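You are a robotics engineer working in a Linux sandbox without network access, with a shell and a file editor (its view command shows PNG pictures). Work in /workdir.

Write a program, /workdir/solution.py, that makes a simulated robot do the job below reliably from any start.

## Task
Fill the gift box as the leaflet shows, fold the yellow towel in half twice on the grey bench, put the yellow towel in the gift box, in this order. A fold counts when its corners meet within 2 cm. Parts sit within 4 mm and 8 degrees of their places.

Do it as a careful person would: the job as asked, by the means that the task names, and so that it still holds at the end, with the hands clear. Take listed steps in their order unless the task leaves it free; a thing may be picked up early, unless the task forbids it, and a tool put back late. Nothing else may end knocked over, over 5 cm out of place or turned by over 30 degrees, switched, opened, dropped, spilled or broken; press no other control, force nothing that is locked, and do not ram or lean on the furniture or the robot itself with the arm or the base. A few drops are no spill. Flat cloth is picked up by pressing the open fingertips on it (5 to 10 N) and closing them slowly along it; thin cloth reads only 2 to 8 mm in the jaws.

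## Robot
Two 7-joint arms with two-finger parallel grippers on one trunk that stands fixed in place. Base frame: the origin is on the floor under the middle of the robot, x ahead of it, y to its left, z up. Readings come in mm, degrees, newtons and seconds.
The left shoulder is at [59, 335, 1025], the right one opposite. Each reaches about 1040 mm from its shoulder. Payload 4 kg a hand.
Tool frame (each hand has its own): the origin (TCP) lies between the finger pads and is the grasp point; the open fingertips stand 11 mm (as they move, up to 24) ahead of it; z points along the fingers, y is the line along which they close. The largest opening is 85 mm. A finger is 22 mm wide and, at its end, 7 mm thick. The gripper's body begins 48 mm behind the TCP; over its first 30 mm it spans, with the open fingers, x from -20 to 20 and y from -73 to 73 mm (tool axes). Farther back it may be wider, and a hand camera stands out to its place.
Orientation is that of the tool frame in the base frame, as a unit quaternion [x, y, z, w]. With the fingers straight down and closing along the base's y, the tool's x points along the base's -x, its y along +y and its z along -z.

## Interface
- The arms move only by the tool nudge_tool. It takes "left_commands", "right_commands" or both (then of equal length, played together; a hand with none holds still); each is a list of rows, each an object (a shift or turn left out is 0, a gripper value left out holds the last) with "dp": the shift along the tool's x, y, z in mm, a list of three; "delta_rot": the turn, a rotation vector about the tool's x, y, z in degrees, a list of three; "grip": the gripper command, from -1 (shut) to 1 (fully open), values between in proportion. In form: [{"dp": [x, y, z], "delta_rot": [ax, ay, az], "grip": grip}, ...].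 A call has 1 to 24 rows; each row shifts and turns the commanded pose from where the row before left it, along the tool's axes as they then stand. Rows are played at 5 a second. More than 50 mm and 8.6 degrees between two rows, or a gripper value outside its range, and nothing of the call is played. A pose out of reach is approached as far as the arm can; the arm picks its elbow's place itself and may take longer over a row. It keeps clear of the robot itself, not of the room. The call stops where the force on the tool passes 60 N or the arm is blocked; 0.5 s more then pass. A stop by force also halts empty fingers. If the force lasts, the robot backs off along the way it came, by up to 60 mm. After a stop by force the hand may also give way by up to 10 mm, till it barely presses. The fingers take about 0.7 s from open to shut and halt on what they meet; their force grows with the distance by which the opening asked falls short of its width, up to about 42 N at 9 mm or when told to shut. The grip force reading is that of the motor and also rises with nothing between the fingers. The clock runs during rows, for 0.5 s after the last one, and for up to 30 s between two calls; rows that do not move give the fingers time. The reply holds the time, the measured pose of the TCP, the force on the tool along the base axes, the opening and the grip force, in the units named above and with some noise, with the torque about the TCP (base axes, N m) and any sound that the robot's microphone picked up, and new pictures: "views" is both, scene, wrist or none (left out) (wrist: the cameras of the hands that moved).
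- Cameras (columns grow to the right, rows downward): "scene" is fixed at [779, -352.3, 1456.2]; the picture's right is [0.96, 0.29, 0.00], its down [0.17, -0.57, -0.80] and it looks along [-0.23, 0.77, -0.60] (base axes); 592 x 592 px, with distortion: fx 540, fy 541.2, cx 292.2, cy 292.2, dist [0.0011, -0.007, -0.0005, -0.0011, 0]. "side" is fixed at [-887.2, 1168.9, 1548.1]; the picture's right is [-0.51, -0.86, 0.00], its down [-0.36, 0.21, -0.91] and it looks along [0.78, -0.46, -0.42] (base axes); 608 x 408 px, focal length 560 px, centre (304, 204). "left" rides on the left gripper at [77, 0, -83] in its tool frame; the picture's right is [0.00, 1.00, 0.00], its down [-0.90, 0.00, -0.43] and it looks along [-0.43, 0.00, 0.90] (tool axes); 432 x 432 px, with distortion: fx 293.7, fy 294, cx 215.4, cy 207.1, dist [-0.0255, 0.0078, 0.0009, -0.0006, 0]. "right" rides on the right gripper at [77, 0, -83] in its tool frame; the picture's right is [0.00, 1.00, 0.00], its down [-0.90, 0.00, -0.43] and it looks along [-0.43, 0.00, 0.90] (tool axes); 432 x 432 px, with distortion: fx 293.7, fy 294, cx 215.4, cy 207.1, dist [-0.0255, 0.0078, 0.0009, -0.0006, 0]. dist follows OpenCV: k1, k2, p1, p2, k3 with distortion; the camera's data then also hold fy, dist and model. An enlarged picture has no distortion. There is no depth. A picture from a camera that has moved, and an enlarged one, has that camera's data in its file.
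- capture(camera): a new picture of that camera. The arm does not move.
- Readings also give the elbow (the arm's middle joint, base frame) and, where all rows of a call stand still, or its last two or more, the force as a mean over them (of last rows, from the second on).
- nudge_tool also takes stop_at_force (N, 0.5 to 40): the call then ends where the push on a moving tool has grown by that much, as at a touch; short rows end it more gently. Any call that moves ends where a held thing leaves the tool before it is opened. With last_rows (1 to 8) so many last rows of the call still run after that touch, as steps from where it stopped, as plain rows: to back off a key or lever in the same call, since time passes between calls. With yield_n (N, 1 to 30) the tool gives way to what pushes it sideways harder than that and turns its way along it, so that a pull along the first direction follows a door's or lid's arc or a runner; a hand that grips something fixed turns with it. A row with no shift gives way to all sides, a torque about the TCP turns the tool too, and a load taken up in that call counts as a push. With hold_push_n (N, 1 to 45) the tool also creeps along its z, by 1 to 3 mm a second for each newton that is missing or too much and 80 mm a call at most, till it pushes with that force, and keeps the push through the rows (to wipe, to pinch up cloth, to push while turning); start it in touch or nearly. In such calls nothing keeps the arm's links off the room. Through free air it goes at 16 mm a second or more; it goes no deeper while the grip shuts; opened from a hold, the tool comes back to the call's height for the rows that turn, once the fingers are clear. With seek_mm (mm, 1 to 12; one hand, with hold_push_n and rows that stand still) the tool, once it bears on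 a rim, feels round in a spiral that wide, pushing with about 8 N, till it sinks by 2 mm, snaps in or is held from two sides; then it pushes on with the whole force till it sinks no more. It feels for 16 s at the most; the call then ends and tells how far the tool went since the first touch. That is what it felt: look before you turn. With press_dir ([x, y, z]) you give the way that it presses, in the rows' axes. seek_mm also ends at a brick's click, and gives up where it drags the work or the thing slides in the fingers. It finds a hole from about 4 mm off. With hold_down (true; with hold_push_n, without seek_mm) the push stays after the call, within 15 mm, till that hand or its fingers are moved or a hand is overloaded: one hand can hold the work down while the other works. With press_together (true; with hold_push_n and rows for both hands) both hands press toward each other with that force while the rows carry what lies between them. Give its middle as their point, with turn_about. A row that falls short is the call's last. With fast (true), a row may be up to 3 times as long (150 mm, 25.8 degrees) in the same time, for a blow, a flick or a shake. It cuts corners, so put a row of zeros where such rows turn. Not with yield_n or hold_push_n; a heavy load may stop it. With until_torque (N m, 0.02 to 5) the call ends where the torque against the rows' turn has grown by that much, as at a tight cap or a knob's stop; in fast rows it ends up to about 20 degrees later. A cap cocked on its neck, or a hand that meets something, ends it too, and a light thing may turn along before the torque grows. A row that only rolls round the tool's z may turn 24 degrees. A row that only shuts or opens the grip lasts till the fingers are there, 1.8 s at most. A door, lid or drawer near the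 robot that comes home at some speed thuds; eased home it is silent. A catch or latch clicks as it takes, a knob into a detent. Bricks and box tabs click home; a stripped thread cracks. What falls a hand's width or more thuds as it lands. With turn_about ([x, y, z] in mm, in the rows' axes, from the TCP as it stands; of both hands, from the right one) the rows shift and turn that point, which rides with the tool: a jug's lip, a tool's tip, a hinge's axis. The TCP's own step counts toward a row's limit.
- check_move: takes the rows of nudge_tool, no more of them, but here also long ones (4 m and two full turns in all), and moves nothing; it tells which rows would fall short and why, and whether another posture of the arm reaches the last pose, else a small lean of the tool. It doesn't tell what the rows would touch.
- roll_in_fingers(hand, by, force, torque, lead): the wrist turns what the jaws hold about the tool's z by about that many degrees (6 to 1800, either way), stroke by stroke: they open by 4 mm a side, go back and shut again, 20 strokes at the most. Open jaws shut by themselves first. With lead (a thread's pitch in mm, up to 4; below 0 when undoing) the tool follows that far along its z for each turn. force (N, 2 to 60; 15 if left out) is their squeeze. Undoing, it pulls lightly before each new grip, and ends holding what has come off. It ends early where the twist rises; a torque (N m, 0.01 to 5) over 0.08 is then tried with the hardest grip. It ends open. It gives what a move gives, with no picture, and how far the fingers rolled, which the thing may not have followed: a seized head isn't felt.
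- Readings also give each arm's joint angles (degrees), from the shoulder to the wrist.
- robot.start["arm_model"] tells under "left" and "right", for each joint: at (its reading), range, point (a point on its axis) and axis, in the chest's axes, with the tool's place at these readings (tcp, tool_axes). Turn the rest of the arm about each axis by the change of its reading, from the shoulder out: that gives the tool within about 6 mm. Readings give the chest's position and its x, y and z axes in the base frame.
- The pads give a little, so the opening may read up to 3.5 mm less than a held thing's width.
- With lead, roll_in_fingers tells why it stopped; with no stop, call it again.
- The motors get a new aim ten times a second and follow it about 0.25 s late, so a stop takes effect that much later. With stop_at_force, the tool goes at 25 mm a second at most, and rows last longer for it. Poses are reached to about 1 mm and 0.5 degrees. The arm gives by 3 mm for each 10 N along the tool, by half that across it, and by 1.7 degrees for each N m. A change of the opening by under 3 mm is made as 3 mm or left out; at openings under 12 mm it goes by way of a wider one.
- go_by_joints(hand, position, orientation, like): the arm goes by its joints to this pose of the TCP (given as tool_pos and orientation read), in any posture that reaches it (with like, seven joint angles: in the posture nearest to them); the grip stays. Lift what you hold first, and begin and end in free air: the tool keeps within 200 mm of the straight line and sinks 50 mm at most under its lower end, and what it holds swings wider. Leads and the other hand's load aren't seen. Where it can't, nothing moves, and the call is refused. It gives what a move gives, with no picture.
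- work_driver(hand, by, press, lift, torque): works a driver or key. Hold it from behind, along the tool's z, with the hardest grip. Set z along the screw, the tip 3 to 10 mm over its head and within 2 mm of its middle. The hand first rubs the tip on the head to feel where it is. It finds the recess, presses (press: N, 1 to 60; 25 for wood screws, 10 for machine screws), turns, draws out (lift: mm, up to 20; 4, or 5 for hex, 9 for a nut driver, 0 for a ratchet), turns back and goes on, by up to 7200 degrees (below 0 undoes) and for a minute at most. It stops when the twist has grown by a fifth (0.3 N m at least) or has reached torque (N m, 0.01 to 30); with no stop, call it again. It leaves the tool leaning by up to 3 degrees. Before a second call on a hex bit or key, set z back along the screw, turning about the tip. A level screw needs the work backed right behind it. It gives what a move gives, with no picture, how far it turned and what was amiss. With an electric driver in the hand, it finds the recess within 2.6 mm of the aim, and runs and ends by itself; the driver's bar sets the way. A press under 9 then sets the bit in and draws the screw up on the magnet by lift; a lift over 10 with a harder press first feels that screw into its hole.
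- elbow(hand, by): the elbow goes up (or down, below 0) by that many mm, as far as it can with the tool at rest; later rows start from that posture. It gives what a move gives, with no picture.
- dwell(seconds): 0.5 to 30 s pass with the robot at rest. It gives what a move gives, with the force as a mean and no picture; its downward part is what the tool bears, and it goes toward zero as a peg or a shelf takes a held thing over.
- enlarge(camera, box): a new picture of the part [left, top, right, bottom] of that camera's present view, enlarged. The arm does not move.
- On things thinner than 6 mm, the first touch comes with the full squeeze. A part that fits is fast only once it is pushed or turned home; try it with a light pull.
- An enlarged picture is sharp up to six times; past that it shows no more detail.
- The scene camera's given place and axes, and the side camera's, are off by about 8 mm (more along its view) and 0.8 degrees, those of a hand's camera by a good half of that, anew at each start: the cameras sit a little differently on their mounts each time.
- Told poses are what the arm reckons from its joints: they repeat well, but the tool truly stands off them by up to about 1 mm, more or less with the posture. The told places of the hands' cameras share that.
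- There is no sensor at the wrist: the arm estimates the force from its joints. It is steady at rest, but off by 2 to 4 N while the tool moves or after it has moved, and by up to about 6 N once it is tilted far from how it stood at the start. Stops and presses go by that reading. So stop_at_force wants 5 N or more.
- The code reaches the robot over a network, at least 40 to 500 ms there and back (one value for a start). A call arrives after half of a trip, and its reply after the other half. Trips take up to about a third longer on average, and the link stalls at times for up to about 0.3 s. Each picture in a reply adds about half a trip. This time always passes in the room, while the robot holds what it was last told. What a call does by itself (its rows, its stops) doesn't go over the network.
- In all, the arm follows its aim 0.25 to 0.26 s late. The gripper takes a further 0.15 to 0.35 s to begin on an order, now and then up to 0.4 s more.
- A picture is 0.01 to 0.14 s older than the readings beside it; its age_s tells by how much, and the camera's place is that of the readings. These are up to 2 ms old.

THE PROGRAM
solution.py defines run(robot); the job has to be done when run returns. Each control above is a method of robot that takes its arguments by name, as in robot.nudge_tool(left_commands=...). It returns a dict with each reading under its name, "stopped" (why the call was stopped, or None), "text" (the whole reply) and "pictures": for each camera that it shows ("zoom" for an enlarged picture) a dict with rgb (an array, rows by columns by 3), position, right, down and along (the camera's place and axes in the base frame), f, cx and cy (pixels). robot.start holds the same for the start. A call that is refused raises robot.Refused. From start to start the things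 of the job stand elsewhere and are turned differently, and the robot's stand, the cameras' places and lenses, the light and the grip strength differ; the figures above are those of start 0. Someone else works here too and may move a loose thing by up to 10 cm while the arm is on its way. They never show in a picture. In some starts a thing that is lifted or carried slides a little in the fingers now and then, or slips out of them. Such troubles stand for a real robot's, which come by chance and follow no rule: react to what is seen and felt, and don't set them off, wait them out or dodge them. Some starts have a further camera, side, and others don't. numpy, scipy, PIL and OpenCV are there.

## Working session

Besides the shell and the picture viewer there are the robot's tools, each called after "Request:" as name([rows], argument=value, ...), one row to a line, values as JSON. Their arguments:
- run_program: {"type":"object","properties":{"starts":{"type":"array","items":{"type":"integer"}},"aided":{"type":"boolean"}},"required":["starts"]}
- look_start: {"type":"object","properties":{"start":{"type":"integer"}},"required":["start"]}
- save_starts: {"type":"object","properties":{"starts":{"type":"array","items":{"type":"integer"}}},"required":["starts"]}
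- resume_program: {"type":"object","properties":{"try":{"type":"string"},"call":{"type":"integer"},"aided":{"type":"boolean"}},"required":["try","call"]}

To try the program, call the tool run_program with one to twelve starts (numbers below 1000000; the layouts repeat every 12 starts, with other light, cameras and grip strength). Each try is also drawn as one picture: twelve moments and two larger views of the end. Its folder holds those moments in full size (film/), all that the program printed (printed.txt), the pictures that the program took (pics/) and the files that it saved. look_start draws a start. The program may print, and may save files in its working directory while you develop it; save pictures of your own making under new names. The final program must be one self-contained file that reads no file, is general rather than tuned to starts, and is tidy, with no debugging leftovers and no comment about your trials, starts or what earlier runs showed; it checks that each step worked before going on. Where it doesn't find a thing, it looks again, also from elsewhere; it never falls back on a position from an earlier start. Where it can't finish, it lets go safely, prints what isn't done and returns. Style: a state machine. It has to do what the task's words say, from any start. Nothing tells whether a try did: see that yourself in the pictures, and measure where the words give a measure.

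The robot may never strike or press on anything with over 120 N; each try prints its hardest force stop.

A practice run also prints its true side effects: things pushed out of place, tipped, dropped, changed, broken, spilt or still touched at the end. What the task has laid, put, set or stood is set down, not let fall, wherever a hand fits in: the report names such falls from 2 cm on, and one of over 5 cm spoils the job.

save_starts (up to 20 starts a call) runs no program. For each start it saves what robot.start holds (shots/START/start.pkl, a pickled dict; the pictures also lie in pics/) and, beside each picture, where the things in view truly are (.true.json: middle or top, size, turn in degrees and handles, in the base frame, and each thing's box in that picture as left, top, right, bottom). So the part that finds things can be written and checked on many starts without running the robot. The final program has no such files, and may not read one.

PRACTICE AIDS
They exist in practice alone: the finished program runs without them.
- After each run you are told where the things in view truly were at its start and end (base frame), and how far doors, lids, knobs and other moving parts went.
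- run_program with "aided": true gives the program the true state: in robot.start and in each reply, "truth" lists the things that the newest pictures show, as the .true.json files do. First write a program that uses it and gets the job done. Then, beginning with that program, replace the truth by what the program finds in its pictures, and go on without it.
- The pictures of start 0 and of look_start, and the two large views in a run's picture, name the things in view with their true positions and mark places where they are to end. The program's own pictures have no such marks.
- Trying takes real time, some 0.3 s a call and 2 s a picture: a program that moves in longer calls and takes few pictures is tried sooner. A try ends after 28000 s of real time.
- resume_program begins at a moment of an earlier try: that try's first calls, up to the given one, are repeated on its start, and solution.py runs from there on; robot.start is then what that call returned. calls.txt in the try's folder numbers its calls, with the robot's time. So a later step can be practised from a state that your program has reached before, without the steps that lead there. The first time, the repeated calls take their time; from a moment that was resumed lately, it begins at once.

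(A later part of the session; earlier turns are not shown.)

```bash
cd /workdir/dev; ls; wc -l m_*.py; cat m_cloth.py
```

```text
cc
cl
d_exp.py
d_lim.py
d_rec.py
d_towel.py
e20.py
e21.py
e22.py
e23.py
e30.py
e31.py
e32.py
e40.py
ed.py
fake.py
final.py
fits030.pkl
fits030b.pkl
fits030c.pkl
k.py
lg
lib.py
lo
m_box.py
m_cloth.py
m_col.py
m_geo.py
m_hand.py
m_head.py
m_job.py
m_job1.py
m_kin.py
m_out.py
m_pack.py
m_part.py
m_plan.py
m_rig.py
mj
mk
mont.py
mounts029.pkl
mounts030.pkl
mx
pk
t_49.py
t_b.py
t_b2.py
t_bite.py
t_bite2.py
t_bite3.py
t_bk.py
t_c.py
t_c2.py
t_c3.py
t_carry.py
t_cup.py
t_cup2.py
t_cv.py
t_d.py
t_d2.py
t_drift.py
t_f.py
t_f2.py
t_fb.py
t_fl.py
t_flip.py
t_fold.py
t_fold2.py
t_fold3.py
t_fold4.py
t_fold5.py
t_g.py
t_g2.py
t_gj.py
t_h.py
t_h2.py
t_h3.py
t_hem.py
t_hh.py
t_hh2.py
t_hh3.py
t_hh4.py
t_j.py
t_l.py
t_last.py
t_lay.py
t_m.py
t_m2.py
t_mc.py
t_nc.py
t_ne.py
t_p.py
t_q.py
t_q2.py
t_rc.py
t_s.py
t_s2.py
t_sw.py
t_tab.py
t_tm.py
t_tm2.py
t_v.py
t_wb.py
x1.py
x2.py
x3.py
x4.py
x60.py
x_base.py
   119 m_box.py
   457 m_cloth.py
    91 m_col.py
   109 m_geo.py
    50 m_hand.py
     7 m_head.py
   266 m_job.py
    92 m_job1.py
   112 m_kin.py
   142 m_out.py
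   332 m_pack.py
   409 m_part.py
   140 m_plan.py
   254 m_rig.py
  2580 total


# ---------------------------------------------------------------- handling the towel

ALONG, AWAY = heading(0), heading(90)
# In the second fold the inner layers come out longer than the outer ones by this much. The first fold is
# laid a little to the left, so that this excess is shared between the two ends of the hem.
INNER_EXCESS, HEM_SHIFT = 23.0, 10.0
ONCE_FOLDED, TWICE_FOLDED = np.array([283.0, 210.0]), np.array([146.0, 213.0])
# The folded towel is gripped this far from its corners, with its hem standing out this far over the bench's edge.
HOLD, OVERHANG = 58.0, 32.0
# The fingertips' way with it as (y, z, pitch): up from the bench's edge, and down along the bay.
LIFTING = ((3, 18, 28), (15, 48, 45), (53, 98, 65), (113, 153, 80), (163, 218, 88), (163, 300, 88))
LAYING = ((92, 300, 88), (100, 180, 88), (72, 148, 85), (5, 95, 75), (-45, 56, 65), (-75, 30, 55))


def fingertip(R):
    """The lowest edge of the shut fingertips, in the tool's frame."""
    return np.array([np.clip(-63 * R[2, 0], -11, 11), 0.0, 24.0])


def touching(arm, touch, R, about=None, span=708.0):
    """The pose with the fingertips at `touch`, leaned from R about the axis no more than the arm's reach demands."""
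    about = np.cross(level(touch - arm.kin.shoulder), UP) if about is None else about
    for lean in sorted(range(-85, 86), key=abs):
        leaned = turn(about, lean) @ R
        pose = Pose(touch - leaned @ fingertip(leaned), leaned)
        if leaned[2, 2] < 0 and 258 < arm.kin.span(pose) < span:
            return pose
    raise Trouble(f"the {arm.name} hand cannot reach the towel")


def flat_tool(pitch, yaw, side):
    """Fingers that close on the faces of level cloth: pointing along y but for the yaw, then pitched down."""
    return turn(ALONG, -pitch) @ frame(heading(90 + yaw), heading(90 + yaw + 90 * side))


def upward(pose):
    """The way along the closing line from the lower finger to the upper one."""
    return pose.R[:, 1] * np.sign(pose.R[2, 1])


class Pinch:
    """Where and how a hand takes up cloth: the pose at the touch, the opening, and its drift per mm of closing."""

    def __init__(self, pose, opening, drift=np.zeros(3), clear=20.0):
        self.pose, self.opening, self.drift, self.clear = pose, opening, drift, clear

    @classmethod
    def at_corner(cls, arm, tip, camera_side, lean=0.0):
        R = tool_down(camera_side, lean)
        pose = touching(arm, at_height(tip.p + 16 * tip.inward, 0), R, R[:, 1], 712)
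        return cls(pose, 48.0, R[:, 1] * np.clip(1.41 * R[:, 1] @ tip.inward, -1, 1) * 0.42, 22.0 if tip.flaw < 1 else 45.0)

    @classmethod
    def across(cls, arm, edge, inward, R, about, bite=38.0, drift=0.0, clear=20.0):
        """One finger comes down beside the edge, the other one `bite` inside it."""
        pose = touching(arm, at_height(edge + inward * (bite - 12) / 2, 0), R, about, 718)
        return cls(pose, bite + 12, inward * drift, clear)


class Cloth:
    """Both hands' work on the towel, in the free lane between the board and the box."""

    def __init__(self, rig, box, board, obstacles):
        self.rig, self.left, self.right, self.board, self.obstacles = rig, rig.left, rig.right, board, obstacles
        rim = resample(box.apply(Solid(BOX).corners()[:4]), 5.0)
        board_edge, box_edge = board.apply(Board.pieces[0][0].corners())[:, 0].max(), rim[rim[:, 1] < 270, 0].min(initial=320)
        self.bounds = board_edge, box_edge
        self.lane = Pose([min(max(box_edge - 200, board_edge + 150, -10), box_edge - 165), 0.0, 0.0])
        self.edge = Pose([min(box_edge - 97, 150), -OVERHANG, 0.0])
        self.missed = []
        note('LANE', self.lane.p[0], np.array(self.bounds))  #D

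    def spot(self, x, y, z):
        return self.lane.apply([x, y, z])

    def grasp(self, arm):
        return arm.pose.apply(fingertip(arm.pose.R))

    def apart(self):
        return norm(self.grasp(self.left) - self.grasp(self.right))

    def holding(self, *arms):
        if any(arm.width < 1.3 for arm in arms):
            raise Trouble("the towel slipped from the fingers")

    def stand_by(self):
        """The right hand waits before the bench with the front of the lane in its camera's view."""
        pose = Pose(self.spot(175, -60, 170), tool_down(135, 38))
        if self.right.misses(pose):
            self.rig.travel(self.right, pose, opening=50.0)

    def see(self, arm, z=4.0):
        """The towel's outline at this height, as this hand's camera sees it."""
        return outline(self.rig.look(arm.name), z, self.board)

    def survey(self, x=0.0, z=4.0):
        self.rig.travel(self.left, Pose(self.spot(x, 95, 325), tool_down(90, 18)), opening=85.0)
        return self.see(self.left, z)

    def make_room(self):
        self.rig.travel(self.left, Pose(self.spot(-280, 130, 280), tool_down(90, 10)))

    def part_arms(self):
        """Takes the empty hands out of each other's way."""
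        self.lift_empty_hands()
        for arm, step in 2 * [(self.left, self.make_room), (self.right, lambda: self.rig.travel(self.right, RIGHT_PARKED))]:
            if arm not in self.busy():
                with contextlib.suppress(Trouble):
                    step()

    def has_room(self, pinch, other):
        """Whether the pinch keeps clear of the things on the bench, and of the other hand at this pose."""
        return (clearance(pinch.pose.shifted(4 * UP).apply(hand_points(pinch.opening)), self.obstacles, 2.0) > 1
                and all(hands_gap(pinch.pose.shifted(z * UP), other) > 26 for z in (0, 40, 80)))

    def pinch(self, pinches, push=7.0):
        """Presses the open fingertips on the cloth and closes them slowly along it."""
        rig = self.rig
        for arm, pinch in pinches.items():
            rig.travel(arm, pinch.pose.shifted((pinch.clear + 55) * UP), [pinch.pose], opening=pinch.opening)
        rig.go({arm: [pinch.pose.shifted(pinch.clear * UP)] for arm, pinch in pinches.items()})
        rows = {}
        for arm, pinch in pinches.items():
            rig.move({arm: [pinch.pose.backed(finger_reach(pinch.opening) - 24).shifted(-3 * UP)]}, speed=25, stop_at_force=5)
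            openings = [*np.linspace(pinch.opening, 12, 7), 0.0]
            rows[f"{arm.name}_commands"] = [
                {"grip": grip_command(b), "dp": (pinch.pose.R.T @ pinch.drift * (a - max(b, 6)) + [0, 0, 0.01]).tolist()}
                for a, b in zip(openings, openings[1:])] + [{}] * 3
        if rig.call("nudge_tool", **rows, hold_push_n=push)["stopped"]:
            rig.grip(list(pinches), 0.0, 0.0, 0.0, hold_push_n=push)
        for arm in pinches:
            arm.opening = 0.0
            note('PINCH', arm.name, 'w', arm.width, self.grasp(arm).round(), 'lean', angle_between(arm.pose.R[:, 2], -UP), near_corner(rig, self.grasp(arm)), hands_gap(self.left.pose, self.right.pose))  #D
        empty = [self.grasp(arm) for arm in pinches if arm.width < 1.3]
        self.missed = self.missed + empty if empty else []
        if empty:
            self.let_go(*pinches)
            raise Trouble("the fingers did not get hold of the towel")

    def let_go(self, *arms):
        self.rig.grip(arms, 50.0)
        self.rig.move({arm: [arm.pose.backed(45).shifted(15 * UP), arm.pose.backed(70).shifted(60 * UP)] for arm in arms})

    def two_hands(self, frame, left_x, right_x, way, speed=180.0, facing=40.0):
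        """Both hands carry the towel through (y, z, left lean, right lean), their cameras turned inward by `facing`."""
        ahead, axis = azimuth(frame.R[:, 1]), frame.R[:, 0]
        left = [touching(self.left, frame.apply([left_x, y, z]), tool_down(ahead - facing, lean, ahead), axis) for y, z, lean, _ in way]
        right = [touching(self.right, frame.apply([right_x, y, z]), tool_down(ahead + facing, lean, ahead), axis, 712) for y, z, _, lean in way]
        self.rig.go({self.left: left, self.right: right}, speed=speed)
        self.holding(self.left, self.right)

    def busy(self):
        """The hands that hold the towel."""
        return [arm for arm in (self.left, self.right) if arm.opening == 0 and arm.width > 1.3]

    def lift_empty_hands(self):
        for arm in (self.left, self.right):
            if arm not in self.busy() and arm.pose.p[2] < 75:
                self.let_go(arm)

    def set_down(self):
        """Lowers whatever the hands hold into the lane and lets go."""
        held, ways = self.busy(), {}
        self.lift_empty_hands()
        if len(held) == 1:
            self.part_arms()
        for arm in held:
            x = 0 if len(held) == 1 else 90 if arm is self.right else -90
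            tip = self.grasp(arm)
            high = max(tip[2], 60) if self.bounds[0] < tip[0] < self.bounds[1] else 420
            ways[arm] = [arm.pose.shifted((high - tip[2]) * UP),
                         *(touching(arm, self.spot(x, y, z), tool_down(90)) for y, z in ((100, high), (190, 45)))]
        if held:
            self.rig.move(ways, speed=150.0)
            self.let_go(*held)

    # Opening out

    def free_tips(self, ring):
        return [t for t in tips(ring) if -10 < t.p[1] < 350 and t.angle < 150
                and clearance(at_height(t.p + 16 * t.inward, 4)[None], self.obstacles) > 1]

    def tell(self, found):  #D
        held = self.grasp(self.right)  #D
        note('TIPS', ' '.join(f'({t.p[0]:.0f},{t.p[1]:.0f} f{t.flaw:.1f} d{norm(t.p - held):.0f} {near_corner(self.rig, t.p)})' for t in found))  #D

    def pinch_left(self, tip, low=20.0, high=160.0, lean=0.0):
        return Pinch.at_corner(self.left, tip, np.clip(wrap(azimuth(tip.inward) - 90) + 90, low, high), lean)

    def pinch_right(self, tip):
        outward = azimuth(tip.p - self.right.kin.shoulder)
        return Pinch.at_corner(self.right, tip, outward + np.clip(wrap(azimuth(tip.inward) - outward), -2, 18))

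    def pinch_top(self, ring):
        R = tool_down(90)
        return Pinch(touching(self.left, at_height(ring.mean(axis=0), 0), R, R[:, 1]), 42.0, clear=55.0)

    def best_tip(self, ring):
        """The pinch for the tip of the heap that looks most like a corner; None if the hand gets at none."""
        found = sorted(self.free_tips(ring), key=lambda t: t.flaw + 6 * sum(norm(level(t.p - p)) < 40 for p in self.missed))
        self.tell(found)  #D
        return next((pinch for pinch in map(self.pinch_left, found) if self.has_room(pinch, self.right.pose)), None)

    def one_hand(self, way, speed=200.0):
        """The left hand carries the towel along the lane through (y, z)."""
        self.rig.go({self.left: [touching(self.left, self.spot(-15, y, z), tool_down(60, 8, 90)) for y, z in way]}, speed=speed)
        self.holding(self.left)

    def wipe_end(self, short):
        """The left hand draws the hanging towel over the bench's edge, so that its lowest corner trails; returns the pinch for it."""
        self.rig.go({self.left: [self.left.pose.shifted(130 * UP)]})
        if abs(self.left.joints[2]) > 20:
            self.rig.call("elbow", hand="left", by=100)
        self.one_hand([(130, 400), (60, 520)], 240.0)
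        self.one_hand([(-70, 520), (-70, 170), (150, 130) if short else (200, 170)], 200.0)
        stages, sidesteps = [(200, 170), (255, 200), (335, 200), (350, 270)][0 if short else 1:], [-85.0]
        while True:
            ring, found = self.see(self.right), None
            if ring[:, 1].min() > 12 or not stages:
                found = [t for t in self.free_tips(ring) if t.p[1] < min(ring[:, 1].min() + 30, 185)]
                self.tell(found)  #D
                for pinch in map(self.pinch_right, sorted(found, key=lambda t: t.p[1] + 5 * min(t.flaw, 4))):
                    if self.has_room(pinch, self.left.pose):
                        return pinch
            if found and sidesteps:
                self.rig.go({self.left: [self.left.pose.shifted(sidesteps.pop() * ALONG)]}, speed=160.0)
            elif stages and found != []:
                self.one_hand([stages.pop(0)], 160.0)
            else:
                raise Trouble("no end of the towel lies free")

    def stretch(self):
        """Lifts the towel in both hands and draws them apart until it pulls; returns how far apart they are."""
        ways = {arm: [arm.pose.shifted(60 * UP)] for arm in (self.left, self.right) if arm.pose.p[2] < 150}
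        if self.left in ways and self.apart() < 230:
            ways[self.left] = [self.left.pose.shifted(60 * UP - 35 * ALONG)]
        self.rig.go(ways)
        width = max(self.apart(), 190.0)
        self.two_hands(self.lane, 140 - width, 140, [(110, 300, 0, 40), (60, 440, 5, 38)])
        away = self.left.pose.shifted(min(0, width - 455) * ALONG)
        for _ in range(3):
            taut = self.rig.move({self.left: [away]}, speed=24.0, stop_at_force=5)
            note('TAUT', width, self.apart(), taut and taut[:7], self.left.width, self.right.width, cs(self.rig))  #D
            if taut:
                self.rig.move({self.left: [self.left.pose.shifted(8 * ALONG)]})
            if self.apart() > 222:
                break
        self.holding(self.left, self.right)
        return self.apart()

    def lay_wide(self, width):
        """Wipes the stretched towel over the bench's edge, lays its hanging corners in front and frees the left hand."""
        depth, slack = np.interp(width, [300, 455], [330, 215]), np.interp(width, [300, 455], [0, 35])
        self.two_hands(self.lane, 160 - width, 160 - slack, [(-65, 400, 0, 25), (-65, depth - 70, 0, 15),
                                                             (170, depth - 80, 0, 40), (235, depth - 145, 0, 45)], 170.0)
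        self.rig.go({self.left: [touching(self.left, self.spot(max(180 - width, -170), 265, 55), tool_down(60))],
                     self.right: [touching(self.right, self.spot(160, 235, depth - 145), tool_down(95, 45, 90), ALONG, 712)]}, speed=150.0)
        self.let_go(self.left)

    def next_corner(self):
        """Brings the left hand near the corner that shares a short hem with the one in the right hand; returns its pinch, or None."""
        held = self.grasp(self.right)
        found = [t for t in self.free_tips(self.survey(-40)) if t.p[1] < held[1] - 50]
        self.tell(found)  #D
        found = [t for t in found if 110 < norm(t.p - held) < SHORT + 5 and t.p[0] < held[0] - 20 and t.flaw < 2.5]
        for tip in sorted(found, key=lambda t: t.flaw + (norm(t.p - held) < 170)):
            for side, lean in ((140, -15), (140, -28), (170, -28), (175, -40)):
                pinch = self.pinch_left(tip, side, side + 10, lean)
                if self.has_room(pinch, self.right.pose):
                    self.rig.travel(self.left, pinch.pose.shifted(170 * UP - 70 * ALONG), [pinch.pose], opening=pinch.opening)
                    return pinch
        return None

    def front_corners(self, ring):
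        """A pinch for each hand, if two corners lie free in front, well apart; else None."""
        a, b = near_end(ring)
        if a and max(a.flaw, b.flaw) < 1 and b.p[0] - a.p[0] > 190 and 0 < b.p[1] < 140 and a.p[1] > 0:
            left, right = self.pinch_left(a), self.pinch_right(b)
            if self.has_room(left, right.pose) and self.has_room(right, left.pose):
                return {self.left: left, self.right: right}
        return None

    def lay_aside(self):
        self.rig.go({self.right: [touching(self.right, self.spot(120, 230, 45), tool_down(120))]})
        self.let_go(self.right)

    def lay_flat(self, width):
        """Wipes the towel, held by a short hem, over the bench's edge and lays it down with the other hem in front."""
        half = width / 2
        self.two_hands(self.lane, -half, half, [(-60, 440, 15, 35), (-60, 290, 10, 25), (90, 255, 15, 35), (235, 215, 20, 55),
                                                (270, 155, 20, 62), (230, 135, 15, 55), (185, 85, 5, 45), (170, 35, 0, 42)], 150.0)
        self.let_go(self.left, self.right)

    def slide(self, hem, goal, inside, **pressing):
        """The left hand's fingertips press lightly on the towel, this far inside its hem, and take the hem to the goal."""
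        arm = self.left
        pose = touching(arm, hem.apply([0, inside, 0]), hem.R @ tool_down(90))
        self.rig.travel(arm, pose.shifted(85 * UP), [pose], opening=70.0)
        self.rig.go({arm: [pose.shifted(38 * UP)]})
        self.rig.move({arm: [pose.shifted(-10 * UP)]}, speed=25.0, stop_at_force=5)
        self.rig.move({arm: [goal * hem.inverse() * arm.pose]}, speed=70.0, **pressing)
        self.rig.move({arm: [arm.pose.shifted(70 * UP)]})

    def slide_forward(self, a, b):
        """Draws the flat towel's hem, from a to b, to the front of the lane."""
        self.slide(Pose(level(a + b) / 2, turn(UP, azimuth(b - a))), Pose(self.spot(0, 26, 0)), 35.0, hold_push_n=4)

    # Folding

    def take_hem(self, a, b):
        """Takes the near hem by its ends a and b."""
        along = unit(level(b - a))
        inward = np.cross(UP, along)
        ahead = azimuth(inward)
        self.pinch({self.left: Pinch.across(self.left, a + 14 * along, inward, tool_down(ahead - 90, 2, ahead), inward),
                    self.right: Pinch.across(self.right, b - 14 * along, inward, tool_down(ahead + 90, 2, ahead), along)})
        note('TOOK', a, b, cs(self.rig))  #D
        half = self.apart() / 2
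        self.two_hands(self.lane, -half, half, [(50, 50, 0, 10), (50, 200, 0, 30)], 200.0, 90.0)
        return half

    def lay_half(self, half):
        """Wipes the hanging towel over the bench's edge and lays its lower half flat; returns the frame of its hem, or None."""
        self.two_hands(self.lane, -half, half, [(50, 330, 10, 35), (10, 400, 15, 35)], 200.0, 90.0)
        self.two_hands(self.lane, -half, half, [(-60, 400, 15, 25), (-60, 270, 10, 15), (90, 235, 10, 35), (255, 228, 5, 60)], 150.0, 90.0)
        self.two_hands(self.lane, -half, half, [(272, 180, -15, 62)], 100.0, 90.0)
        hem = self.lower_hem(Pose(self.spot(0, 40, 0)), 50.0)
        return hem if hem and abs(azimuth(hem.R[:, 0])) < 7 and hem.p[1] > 12 else None

    def corner_near(self, arm, spot, leeway):
        found = [t for t in tips(self.see(arm)) if norm(level(t.p - spot)) < leeway and t.flaw < 3]
        note('CORNER', arm.name, [(t.p[:2].round(1).tolist(), round(float(t.flaw), 1), t.runs, near_corner(self.rig, t.p)) for t in found])  #D
        return min(found, key=lambda t: t.flaw, default=None)

    def lower_hem(self, expected, leeway, both=False):
        """The frame at the middle of the hem that lies on the bench, from its corners as the hands' cameras see them."""
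        ends = expected.apply([[-SHORT / 2, 0, 0], [SHORT / 2, 0, 0]])
        left = self.corner_near(self.left, ends[0], leeway)
        right = both and self.corner_near(self.right, ends[1], leeway)
        if right:
            ends = np.array([left.p if left else ends[0], right.p])
            return Pose(level(ends.mean(axis=0)), turn(UP, azimuth(ends[1] - ends[0])))
        if left:
            along = expected.R[:, 0] if both else left.squareness()
            return Pose(level(left.p + along * SHORT / 2), turn(UP, azimuth(along)))
        return None

    def release_frame(self, half, hem):
        """The frame in which to let go of the upper hem, so that it falls on the lower one.

        It falls farther from a deep grip; such a grip reads thicker, and has left the lower hem farther back."""
        lows = np.clip(hem.apply([[-SHORT / 2, 0, 0], [SHORT / 2, 0, 0]])[:, 1], 25, 65)
        left, right = 0.3 * (lows - 47) + 7.7 * (np.clip([self.left.width, self.right.width], 3.1, 4.0) - 3.8) - [1.0, 3.5]
        return hem * Pose([-HEM_SHIFT, (left + right) / 2, 0], turn(UP, azimuth([2 * half, right - left, 0])))

    def fold_down(self, half, hem):
        """Lays the hem in the hands on the one on the bench, which it looks at again on the way."""
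        for i, way in enumerate(([(190, 160, -15, 55), (160, 135, -10, 45), (120, 100, 0, 35)], [(75, 55, 0, 25)], [(45, 32, 0, 20)], [(27, 22, 0, 15)])):
            if i:
                hem = self.lower_hem(hem, 25.0, both=i > 1) or hem
            note('HEM', hem.apply([[-140, 0, 0], [140, 0, 0]])[:, :2], cs(self.rig))  #D
            self.two_hands(self.release_frame(half, hem), -half, half, way, 110.0, 90.0)
        note('LOW', self.grasp(self.left).round(), self.grasp(self.right).round(), cs(self.rig))  #D
        self.slip_out([self.left, self.right], hem.R @ [0, -20, 12], 50.0)
        note('GAP1', gaps(self.rig, 1))  #D

    def slip_out(self, arms, shift, opening):
        """Opens the fingers while they move off the cloth's edge, and lifts them."""
        self.rig.move({arm: [arm.pose.shifted(shift * [0.4, 0.4, 0.25]), arm.pose.shifted(shift)] for arm in arms}, speed=40.0, opening=opening)
        self.rig.move({arm: [arm.pose.shifted(40 * UP), arm.pose.shifted(40 * UP).backed(55)] for arm in arms})

    def fold_again(self, ring):
        """Takes the right edge of the folded towel in both hands and lays it on the left one."""
        left, right, frame = self.left, self.right, Oblong(ring).frame
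        near_left, near_right, far_right = (bounding_corner(ring, frame, ways) for ways in ((-1, -1), (1, -1), (1, 1)))
        goal = near_left + frame.R @ [INNER_EXCESS / 3, -2, 0]
        way, side = unit(goal - near_right), unit(far_right - near_right)
        middle, inward = (near_right + goal) / 2, np.cross(UP, side)
        edges, shy = {left: far_right - 24 * side, right: near_right + 14 * side}, np.clip(-0.2 * (near_left[0] + 140), 0, 10)

        def axes(tilt, lean):
            return turn(-inward, lean) @ tool_down(azimuth(side), tilt, azimuth(inward))

        def path(arm, turns, span):
            r = (middle - edges[arm]) @ way
            arc = [(45, 25), (80, 70), (r, r - 38), (r + 45, 72), (2 * r - 33, 36)]
            return [touching(arm, edges[arm] + d * way + z * UP, axes(*pair), inward, span) for (d, z), pair in zip(arc, turns)]

        note('EDGES', near_left, near_right, far_right, cs(self.rig))  #D
        self.pinch({left: Pinch.across(left, edges[left], inward, axes(7, 0), inward, drift=0.5),
                    right: Pinch.across(right, edges[right], inward, axes(7, 20), inward, drift=0.5)})
        note('TOOK', cs(self.rig))  #D
        self.rig.go({left: path(left, [(5, 0)] + [(0, 0)] * 4, 708),
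                     right: path(right, [(5, 25), (0, 30), (5, 33), (10 + shy, 32), (15 + shy, 30)], 716)}, speed=100.0)
        self.holding(left, right)
        note('LOW', self.grasp(self.left).round(), self.grasp(self.right).round(), cs(self.rig))  #D
        self.slip_out([left, right], 45 * way + 5 * UP, 55.0)
        note('GAP2', gaps(self.rig, 2))  #D

    # Carrying

    def see_stack(self, x):
        """The outline of the twice folded towel, which is expected at x, from right above it."""
        ring = self.survey(x - self.lane.p[0], 14.0)
        return ring if abs(ring[:, 0].mean() - x) < 45 else self.survey(ring[:, 0].mean() - self.lane.p[0], 14.0)

    def is_at_edge(self, stack):
        x, y, _ = stack.frame.apply([HOLD, 0, 0])
        return abs(azimuth(stack.frame.R[:, 0])) < 7 and abs(y + OVERHANG + 6) < 11 and abs(x - HOLD + TWICE_FOLDED[0] / 2 - self.edge.p[0]) < 30

    def slide_to_edge(self, stack):
        """Slides the folded towel until its open end stands out over the bench's edge, where fingers fit round it."""
        self.slide(stack.frame * Pose([stack.size[0] / 2, 0, 0]), self.edge, 85.0)

    def ways_into(self, bay, x):
        """The hand's ways from the hem at x into the bay, best first: the frame it lays along, and its poses."""
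        arm, ways = self.left, []
        for end, yaw, side in itertools.product((bay, bay * spun(180)), range(-20, 31, 10), (-1, 1)):
            places = [(Pose([x, 0, 0]), ALONG, step) for step in LIFTING]
            about = unit(np.cross(level(end.p - arm.kin.shoulder), UP)) + 2 * end.R[:, 0]
            places += [(end * Pose([HOLD - TWICE_FOLDED[0] / 2, 0, 0]), about, step) for step in LAYING]
            wished = [place.R @ flat_tool(pitch, yaw, side) for place, _, (_, _, pitch) in places]
            with contextlib.suppress(Trouble):
                poses = [touching(arm, place.apply([0, y, z]), R, about, 714) for (place, about, (y, z, _)), R in zip(places, wished)]
                run = arm.kin.follow(densely([poses[0].shifted([0, -45, -20]), *poses]), arm.joints)
                if run:
                    ways.append((run[0] + 6 * max(turn_between(pose.R, R) for pose, R in zip(poses, wished)) + abs(yaw), end, poses))
        return [way[1:] for way in sorted(ways, key=lambda way: way[0])]

    def take_stack(self, stack, bay):
        """Grips all layers of the overhanging hem by their faces; returns the frame to lay along and the way there."""
        arm, rig = self.left, self.rig
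        for end, (grip, *way) in self.ways_into(bay, stack.frame.apply([HOLD, 0, 0])[0])[:6]:
            wide = grip.shifted(4 * AWAY - 22 * upward(grip))
            rig.travel(arm, wide.shifted(-55 * AWAY), [wide], opening=85.0)
            if rig.reaches(arm, [wide, grip, *way]):
                rig.go({arm: [wide]}, speed=60.0)
                step = (grip.R.T @ (grip.p - wide.p) / 5).tolist()
                rig.call("nudge_tool", left_commands=[{"dp": step, "grip": grip_command(mm)} for mm in np.linspace(72, 20, 5)] + [{"grip": -1}])
                arm.opening = 0.0
                note('STACK', arm.width, gaps(rig, 2))  #D
                self.holding(arm)
                return end, way
        raise Trouble("the arm finds no way to carry the towel")

    def lay_in(self, end, way):
        """Lets the folded towel hang from the fingers, and lays it along the bay with its closed end first."""
        arm, rig = self.left, self.rig
        for leg in (way[:len(LIFTING) - 1], way[len(LIFTING) - 1:len(LIFTING)], way[len(LIFTING):]):
            rig.go({arm: leg}, speed=120.0, spin=30.0)
            note('LEG', arm.width, self.grasp(arm).round(), gaps(rig, 2))  #D
            self.holding(arm)
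        rig.move({arm: [arm.pose.shifted(d * upward(arm.pose)) for d in (8, 14)]}, speed=40.0, opening=38.0)
        rig.move({arm: [arm.pose.shifted(end.R @ step) for step in ([0, -28, 10], [0, -45, 70])]}, speed=50.0)
        note('GAP3', gaps(rig, 2), end.local(corners(rig)).round() if corners(rig) is not None else '')  #D
```

```bash
cd /workdir/dev; cat m_job.py; cat m_rig.py
```

```text
# ---------------------------------------------------------------- the job

MOST_STEPS, MOST_SETBACKS = 260, 36


class Job:
    """The state machine. Each state does one step, checks it, and returns the next state."""

    def __init__(self, robot):
        self.rig = Rig(robot, BENCH)
        self.packing, self.cloth = Packing(self.rig), None
        self.plan = self.ring = self.hem = self.laid = None
        self.rounds = self.retaken = self.spreads = self.folds = 0
        self.towel_in = False

    def run(self):
        state, setbacks = self.prepare, []
        for _ in range(MOST_STEPS):
            note('STATE', state.__name__)  #D
            try:
                state = state()
            except Exception as trouble:
                note('TROUBLE', state.__name__, trouble if isinstance(trouble, Trouble) else traceback.format_exc())  #D
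                print(f"Setback in {state.__name__}: {trouble}.")
                setbacks.append(trouble)
                state = self.recovery(state, trouble)
            if state is None or len(setbacks) > MOST_SETBACKS:
                break
        if state:
            self.let_go()
            print(f"Stopped. Not done: {'; '.join(self.undone()) or 'the last check'}. Last setback: {(setbacks or ['none'])[-1]}.")
        else:
            print("Done: the parts are in their places, and the towel lies folded twice in the box.")

    def undone(self):
        left = [f"the {part.title} is not in its place" for part in PARTS if part not in self.packing.seated]
        return left + ["the towel is not folded twice"] * (self.folds < 2) + ["the towel is not in the box"] * (not self.towel_in)

    def recovery(self, state, trouble):
        """The state that follows a setback in this one."""
        if state in (self.prepare, self.prepare_right):
            return self.prepare
        if self.packing.holds():
            return {self.put_in: self.aim_again, self.put_down: self.lower_here}.get(state, self.put_down)
        if self.cloth:
            return self.part_arms if isinstance(trouble, Blocked) else self.free_hands
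        return self.look_again

    def let_go(self):
        """Sets down what the hands hold, and lifts them clear."""
        for step in (self.put_down, self.lower_here):
                if self.packing.holds():
                    step()
            self.cloth.set_down() if self.cloth else self.packing.back_off()

    # Filling the box

    def prepare(self):
        self.rig.travel(self.rig.right, RIGHT_PARKED)
        self.packing.find_box()
        self.packing.box = self.packing.calibrate(self.rig.left)
        return self.prepare_right

    def prepare_right(self):
        self.packing.see_board()
        self.packing.calibrate(self.rig.right)
        self.rig.travel(self.rig.right, RIGHT_PARKED)
        return self.choose

    def look_again(self):
        self.packing.back_off()
        self.packing.take_stock()
        return self.choose

    def choose(self):
        packing = self.packing
        part = packing.next_part()
        if part is None:
            return self.check_parts
        if part not in packing.loose:
            packing.take_stock()
            return self.choose
        self.plan = packing.plan(part)
        return self.take

    def take(self):
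        part, move, into_pocket = self.plan
        try:
            self.packing.take(part, move)
        except Trouble:
            self.packing.shun(part, move.grasp)
            raise
        return self.put_in if into_pocket else self.set_aside

    def put_in(self):
        self.packing.insert(self.plan[1].put, 0.6)
        return self.choose

    def aim_again(self):
        """Finds the box anew with the part in the hand, and tries its pocket once more."""
        packing = self.packing
        packing.shun(packing.part, self.plan[1].grasp)
        packing.back_off()
        packing.find_box()
        reach = packing.way_to(alike(packing.part, packing.box * seat(packing.part)))
        if reach is None:
            return self.put_down
        packing.insert(reach, 0.28)
        return self.choose

    def set_aside(self):
        self.packing.set_aside(self.plan[1].put)
        return self.choose

    def put_down(self):
        self.packing.back_off()
        self.packing.put_down()
        return self.choose

    def lower_here(self):
        self.packing.lower_here()
        return self.choose

    def check_parts(self):
        self.packing.check_box()
        if self.packing.next_part():
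            return self.choose
        return None if self.towel_in else self.find_lane

    # Opening the towel out

    def find_lane(self):
        packing = self.packing
        packing.take_stock()
        packing.heap = []
        self.cloth = Cloth(self.rig, packing.box, packing.board, packing.obstacles())
        return self.look_at_towel

    def part_arms(self):
        self.cloth.part_arms()
        return self.free_hands

    def free_hands(self):
        """Sets the towel down after a setback. Folds that the hands did not disturb are kept."""
        if self.cloth.busy():
            self.folds = 0
        self.cloth.set_down()
        return (self.look_at_towel, self.check_once, self.check_twice)[self.folds]

    def look_at_towel(self):
        self.folds = 0
        self.cloth.stand_by()
        self.ring = self.cloth.survey()
        self.hem = near_hem(self.ring)
        note('NEAR', self.hem and np.array(self.hem), cs(self.rig))  #D
        if self.hem is None:
            return self.take_corners
        return self.fold_once if max(end[1] for end in self.hem) < 44 and min(end[1] for end in self.hem) > 5 else self.slide_forward

    def take_ends(self):
        """The left hand lifts the towel by a tip, and the right one takes the end that hangs lowest."""
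        cloth = self.cloth
        self.rounds, self.spreads, self.folds = self.rounds + 1, 0, 0
        pinch = cloth.best_tip(self.ring) if self.rounds % 5 and len(cloth.missed) < 3 else None
        cloth.pinch({cloth.left: pinch or cloth.pinch_top(self.ring)})
        cloth.pinch({cloth.right: cloth.wipe_end(short=pinch is None)})
        return self.spread

    def take_corners(self):
        """Takes a towel that is nearly open by two corners at once, where they lie free; not twice in a row."""
        pinches = self.cloth.front_corners(self.ring) if self.spreads and self.retaken < self.rounds else None
        if pinches is None:
            return self.take_ends
        self.retaken, self.spreads = self.rounds, 1
        self.cloth.pinch(pinches)
        return self.spread

    def spread(self):
        """Stretches the towel; lays it flat if it hangs by a short hem, else the left hand goes on to the next corner."""
        cloth = self.cloth
        width = cloth.stretch()
        if width < SHORT + 5 and self.spreads:
            cloth.lay_flat(width)
            return self.look_at_towel
        cloth.lay_wide(width)
        self.spreads += 1
        pinch = cloth.next_corner() if self.spreads < 3 else None
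        if pinch is None:
            cloth.lay_aside()
            return self.look_at_towel
        cloth.pinch({cloth.left: pinch})
        return self.spread

    def slide_forward(self):
        self.cloth.slide_forward(*self.hem)
        return self.look_at_towel

    # Folding it and putting it in

    def fold_once(self):
        half = self.cloth.take_hem(*self.hem)
        hem = self.cloth.lay_half(half) or self.cloth.lay_half(half)
        if hem is None:
            raise Trouble("the towel's lower half does not lie flat")
        self.cloth.fold_down(half, hem)
        return self.check_once

    def check_once(self):
        self.cloth.stand_by()
        self.ring = self.cloth.survey(z=7.0)
        sheet = Oblong(self.ring)
        if not sheet.measures(ONCE_FOLDED, 4.5):
            return self.take_ends
        self.folds = 1
        return self.fold_twice

    def fold_twice(self):
        self.cloth.fold_again(self.ring)
        self.folds = 2
        self.ring = self.ring - 70 * ALONG
        return self.check_twice

    def check_twice(self):
        self.rig.travel(self.rig.right, RIGHT_PARKED)
        self.ring = self.cloth.see_stack(self.ring[:, 0].mean())
        stack = Oblong(self.ring)
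        if not stack.measures(TWICE_FOLDED, 5.0 if stack.frame.p[1] > 0 else 10.0):
            self.folds = 0
            return self.check_once
        return self.put_towel_in if self.cloth.is_at_edge(stack) else self.slide_to_edge

    def slide_to_edge(self):
        self.cloth.slide_to_edge(Oblong(self.ring))
        self.ring = self.ring + (self.cloth.edge.p[0] - self.ring[:, 0].mean()) * ALONG
        return self.check_twice

    def put_towel_in(self):
        self.packing.find_box()
        self.laid, way = self.cloth.take_stack(Oblong(self.ring), self.packing.box * BAY)
        self.folds = 0
        self.cloth.lay_in(self.laid, way)
        return self.check_towel

    def check_towel(self):
        view = self.packing.find_box()
        self.ring = outline(view, 18.0)
        inside = (np.abs((self.packing.box * BAY).local(self.ring)[:, :2]) < BAY_SIZE / 2 + 10).all()
        stack = Oblong(self.laid.local(self.ring))
        note('INSIDE', inside, np.abs((self.packing.box * BAY).local(self.ring)[:, :2]).max(axis=0))  #D
        self.towel_in = stack.measures(TWICE_FOLDED, 10.0, 20.0) and inside
        if not self.towel_in:
            return self.take_out
        self.folds, self.cloth = 2, None
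        return self.check_parts

    def take_out(self):
        self.cloth.pinch({self.rig.left: self.cloth.pinch_top(self.ring)})
        return self.free_hands


def run(robot):
    Job(robot).run()


# ---------------------------------------------------------------- cameras

class View:
    """One picture, freed of its distortion, with its camera; an enlarged one knows the whole picture it is part of."""

    def __init__(self, picture, camera, base, mount, tool=None, whole=None, opening=85.0):
        self.camera, self.mount, self.whole, self.opening, self.cache = camera, mount, whole, opening, {}
        axes = np.column_stack([picture["right"], picture["down"], picture["along"]])
        self.told = base * Pose(picture["position"], Rotation.from_matrix(axes).as_matrix())
        self.tool = Pose(tool.p, self.told.R @ HAND_CAMERA.R.T) if tool else None
        if tool:
            self.told = self.tool * HAND_CAMERA
        self.f = np.array([picture["f"], picture.get("fy", picture["f"])], float)
        self.c = np.array([picture["cx"], picture["cy"]], float)
        self.rgb = np.ascontiguousarray(picture["rgb"])
        self.size = np.array(self.rgb.shape[1::-1])
        if np.any(picture.get("dist", 0)):
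            K = np.array([[self.f[0], 0, self.c[0]], [0, self.f[1], self.c[1]], [0, 0, 1]])
            maps = cv2.initUndistortRectifyMap(K, np.array(picture["dist"], float), None, K, self.rgb.shape[1::-1], cv2.CV_32FC1)
            self.rgb = cv2.remap(self.rgb, *maps, cv2.INTER_CUBIC, borderMode=cv2.BORDER_REPLICATE)

    @property
    def pose(self):
        return self.told * Pose(self.mount[:3], from_rotvec(self.mount[3:]))

    def project(self, points, pose=None):
        q = (pose or self.pose).local(points)
        return q[..., :2] / np.maximum(q[..., 2:], 1.0) * self.f + self.c

    def rays(self, pixels):
        n = (np.asarray(pixels, float) - self.c) / self.f
        return unit(np.concatenate([n, np.ones(n.shape[:-1] + (1,))], axis=-1) @ self.pose.R.T)

    def on_level(self, pixels, z):
        rays, eye = self.rays(pixels), self.pose.p
        return eye + rays * ((z - eye[2]) / np.minimum(rays[..., 2], -1e-3))[..., None]

    def inside(self, pixels, margin=0.0):
        return ((pixels >= margin) & (pixels <= self.size - 1 - margin)).all(axis=-1)

    def pixels_per_mm(self, point):
        return self.f[0] / max(self.pose.local(point)[2], 1.0)


# ---------------------------------------------------------------- the robot

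class Trouble(Exception):
    """A step did not work; the message says what was seen or felt."""


class Blocked(Trouble):
    """An arm did not get where it was to go."""


class Arm:
    def __init__(self, rig, name):
        self.rig, self.name = rig, name
        self.kin = Kinematics(rig.robot.start["arm_model"][name], rig.base * Pose(rig.readings["chest position"]))
        self.opening = 85.0

    def read(self, what):
        return np.array(self.rig.readings[f"{self.name}_{what}"], float)

    @property
    def pose(self):
        return self.rig.base * Pose(self.read("tool_pos"), Rotation.from_quat(self.read("orientation")).as_matrix())

    def misses(self, pose):
        return norm(self.pose.p - pose.p) > 22 or turn_between(self.pose.R, pose.R) > 6

    @property
    def joints(self):
        return self.read("joint angles")

    @property
    def width(self):
        return float(self.read("width"))

    @property  #D
    def force(self):  #D
        return self.rig.base.R @ self.read("force")  #D


class Rig:
    """The robot's controls in the bench's frame: x along its front edge, y away from the robot, z up from its top."""

    def __init__(self, robot, bench):
        self.robot, self.readings, self.base = robot, dict(robot.start), bench.inverse()
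        self.left, self.right = Arm(self, "left"), Arm(self, "right")
        self.mounts = {name: np.zeros(6) for name in ("left", "right", "scene", "side")}
        self.lenses = {name: View(p, name, self.base, self.mounts[name]) for name, p in robot.start["pictures"].items()}

    def call(self, control, **arguments):
        reply = getattr(self.robot, control)(**arguments)
        self.readings.update(reply)
        return reply

    def rows(self, paths, speed, spin):
        """Rows that take each arm through its poses, all arms in step; also the pose after each row."""
        rows, poses = {arm: [] for arm in paths}, {arm: [arm.pose] for arm in paths}
        for goals in zip(*paths.values()):
            legs = {arm: (poses[arm][-1], goal) for arm, goal in zip(paths, goals)}
            count = max(max(norm(b.p - a.p) * 5 / speed, turn_between(a.R, b.R) * 5 / spin) for a, b in legs.values())
            count = max(1, math.ceil(count - 1e-6))
            for arm, (a, b) in legs.items():
                for i in range(count):
                    poses[arm].append(a.towards(b, (i + 1) / count) if i + 1 < count else b)
                    step = poses[arm][-2].inverse() * poses[arm][-1]
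                    rows[arm].append({"dp": step.p.tolist(), "delta_rot": np.degrees(to_rotvec(step.R)).tolist()})
        return rows, poses

    def move(self, paths, speed=240.0, spin=41.0, opening=None, **options):
        """Moves the arms along straight legs ({arm: [poses]}, mm/s, deg/s); returns why it stopped, or None.

        Where the hands come very near each other they creep, and stop at a touch."""
        rows, poses = self.rows(paths, speed, spin)
        if opening is not None:
            for arm in paths:
                rows[arm][0]["grip"], arm.opening = grip_command(opening), opening
        total = len(next(iter(rows.values())))
        gaps = [hands_gap(*pair) for pair in zip(*(poses.get(arm, [arm.pose] * (total + 1)) for arm in (self.left, self.right)))]
        size = 2 if min(gaps[1:]) < 10 else math.ceil(total / math.ceil(total / 24))
        if size == 2 and total > 2: note('NEARHANDS', np.round(gaps).astype(int).tolist())  #D
        for i in range(0, total, size):
            guard = {"stop_at_force": 12} if min(gaps[i + 1:i + size + 1]) < 10 else {}
            reply = self.call("nudge_tool", **{f"{a.name}_commands": rows[a][i:i + size] for a in paths}, **{**guard, **options})
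            due = {arm: poses[arm][min(i + size, total)] for arm in paths}
            if not reply["stopped"] and any(arm.misses(due[arm]) for arm in paths):
                self.call("dwell", seconds=1.0)
            if reply["stopped"] or any(arm.misses(due[arm]) for arm in paths):
                return reply["stopped"] or "fell short"
        return None

    def go(self, paths, **options):
        """A move that has to come to its end."""
        why = self.move(paths, **options)
        if why:
            raise Blocked(f"a move was cut short ({why})")

    def reaches(self, arm, poses):
        """Whether the arm can follow these poses from where it is, by the robot's own check."""
        reply = self.robot.check_move(**{f"{arm.name}_commands": self.rows({arm: poses}, np.inf, np.inf)[0][arm]})
        note('REACHES', reply["text"][:200])  #D
        return "fall short" not in reply["text"]

    def swing(self, arm, pose, like):
        """Goes to a pose in free air by the joints; tells whether there was a way."""
        told = self.base.inverse() * pose
        try:
            why = self.call("go_by_joints", hand=arm.name, position=told.p.tolist(),
                            orientation=Rotation.from_matrix(told.R).as_quat().tolist(), like=[float(a) for a in like])["stopped"]
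        except self.robot.Refused:
            return False
        if why:
            raise Blocked(f"the {arm.name} arm was stopped on its way ({why})")
        return True

    def travel(self, arm, goal, then=(), opening=None):
        """Goes through free air to the goal, in a posture from which the poses after it can be followed."""
        kin, ahead = arm.kin, densely([goal, *then])
        best = kin.follow(ahead, arm.joints)
        if best is None:
            raise Trouble(f"the {arm.name} arm cannot reach the place")
        for way in ways_between(arm.pose, goal):
            run = kin.follow(densely([arm.pose, *way]) + ahead[1:], arm.joints, bound=True)
            if run and np.abs(run[1][-1] - best[1][-1]).max() < 60:
                if not self.move({arm: way}, opening=opening):
                    return
                break
        high = kin.follow(densely([aloft(goal), goal]) + ahead[1:], arm.joints)
        entry, posture = (aloft(goal), high[1][0]) if high else (goal, best[1][0])
        if arm.pose.p[2] < SAFE_HEIGHT - 5:
            self.move({arm: [aloft(arm.pose)]})
        detour = kin.stations(arm.joints, posture, SAFE_HEIGHT + 40)
        while not self.swing(arm, entry, posture):
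            if not any(self.swing(arm, kin.tool(station), station) for station in detour):
                raise Blocked(f"the {arm.name} arm finds no way to the place")
        self.go({arm: [goal]}, opening=opening)

    def grip(self, arms, *openings, **options):
        """Sets the fingers to each of the openings in turn."""
        rows = [{"grip": grip_command(mm)} for mm in openings]
        for arm in arms:
            arm.opening = openings[-1]
        return self.call("nudge_tool", **{f"{arm.name}_commands": rows for arm in arms}, **options)["stopped"]

    def view(self, picture, camera, whole=None):
        arm = getattr(self, camera, None)
        return View(picture, camera, self.base, self.mounts[camera], arm and arm.pose, whole, arm and arm.width)

    def look(self, camera, steady=False):
        """A new picture; with `steady` the arm first comes fully to rest."""
        if steady:
            self.call("dwell", seconds=0.5)
        self.lenses[camera] = self.view(self.call("capture", camera=camera)["pictures"][camera], camera)
        return self.lenses[camera]

    def look_at(self, camera, point, radius):
        """An enlarged picture of the ball with this centre and radius, within the camera's last picture."""
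        whole = self.lenses[camera]
        side = float(np.clip(2 * radius * whole.pixels_per_mm(point), whole.size.min() / 6, whole.size.min()))
        corner = np.clip(whole.project(point) - side / 2, 0, whole.size - side)
        picture = self.call("enlarge", camera=camera, box=[int(v) for v in (*corner, *(corner + side))])["pictures"]["zoom"]
        return self.view(picture, camera, whole)


BENCH = Pose(510 * heading(45) + 740 * UP, turn(UP, -45))
HAND_CAMERA = Pose([76.8, 0.0, -83.0], frame([-0.4305, 0.0, 0.9026], [0.0, 1.0, 0.0]))
SAFE_HEIGHT = 230.0


def aloft(pose):
    """The pose drawn back and up to where the arm may swing freely."""
    way = unit(UP - pose.R[:, 2])
    return pose.shifted(way * max(0.0, SAFE_HEIGHT - pose.p[2]) / way[2])


def ways_between(a, b):
    """Ways through free air: straight, if the hand stays high enough so, and aloft, rolling either way round."""
    rim = [[x, y * side, z] for x, y, z in ((0, 45, 24), (102, 18, -78), (82, 47, -166), (0, 73, -60), (-56, 21, -86)) for side in (-1, 1)]
    lows = [pose.apply(rim)[:, 2].min() for pose in densely([a, b])]
    if min(lows) > min(lows[0], lows[-1], 110) - 12:
        yield [b]
    high_a, high_b = aloft(a), aloft(b)
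    swing = unit(np.cross(a.R[:, 2], b.R[:, 2])) * math.radians(angle_between(a.R[:, 2], b.R[:, 2]))
    roll = azimuth((from_rotvec(swing) @ a.R).T @ b.R[:, 0])
    for roll in (roll, roll - math.copysign(360, roll)):
        yield [*(Pose(high_a.p + t * (high_b.p - high_a.p), from_rotvec(t * swing) @ a.R @ turn(UP, t * roll)) for t in np.linspace(0, 1, 5)), b]


def viewpoint(arm, target, side, tilt, distance):
    """The pose from which the hand's camera, on that side and tilted outward, has the target above the fingers."""
    about = np.cross(level(target - arm.kin.shoulder), UP)
    for lean in sorted(range(-70, 71, 2), key=abs):
        R = turn(about, lean) @ tool_down(side, -tilt)
        pose = Pose(target - R @ HAND_CAMERA.apply(distance * unit([0, -0.15, 1])), R)
        if 300 < arm.kin.span(pose) < 695:
            return pose
    raise Trouble(f"the {arm.name} arm cannot get a view of the place")


def densely(poses):
    """The path through the poses, in steps that the arm's postures can be followed along."""
    path = [poses[0]]
    for a, b in zip(poses, poses[1:]):
        count = math.ceil(max(norm(b.p - a.p) / 70, turn_between(a.R, b.R) / 18, 0.5))
        path += [a.towards(b, (i + 1) / count) for i in range(count)]
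    return path


def grip_command(mm):
    return float(np.clip(mm / 42.5 - 1, -1, 1))
```

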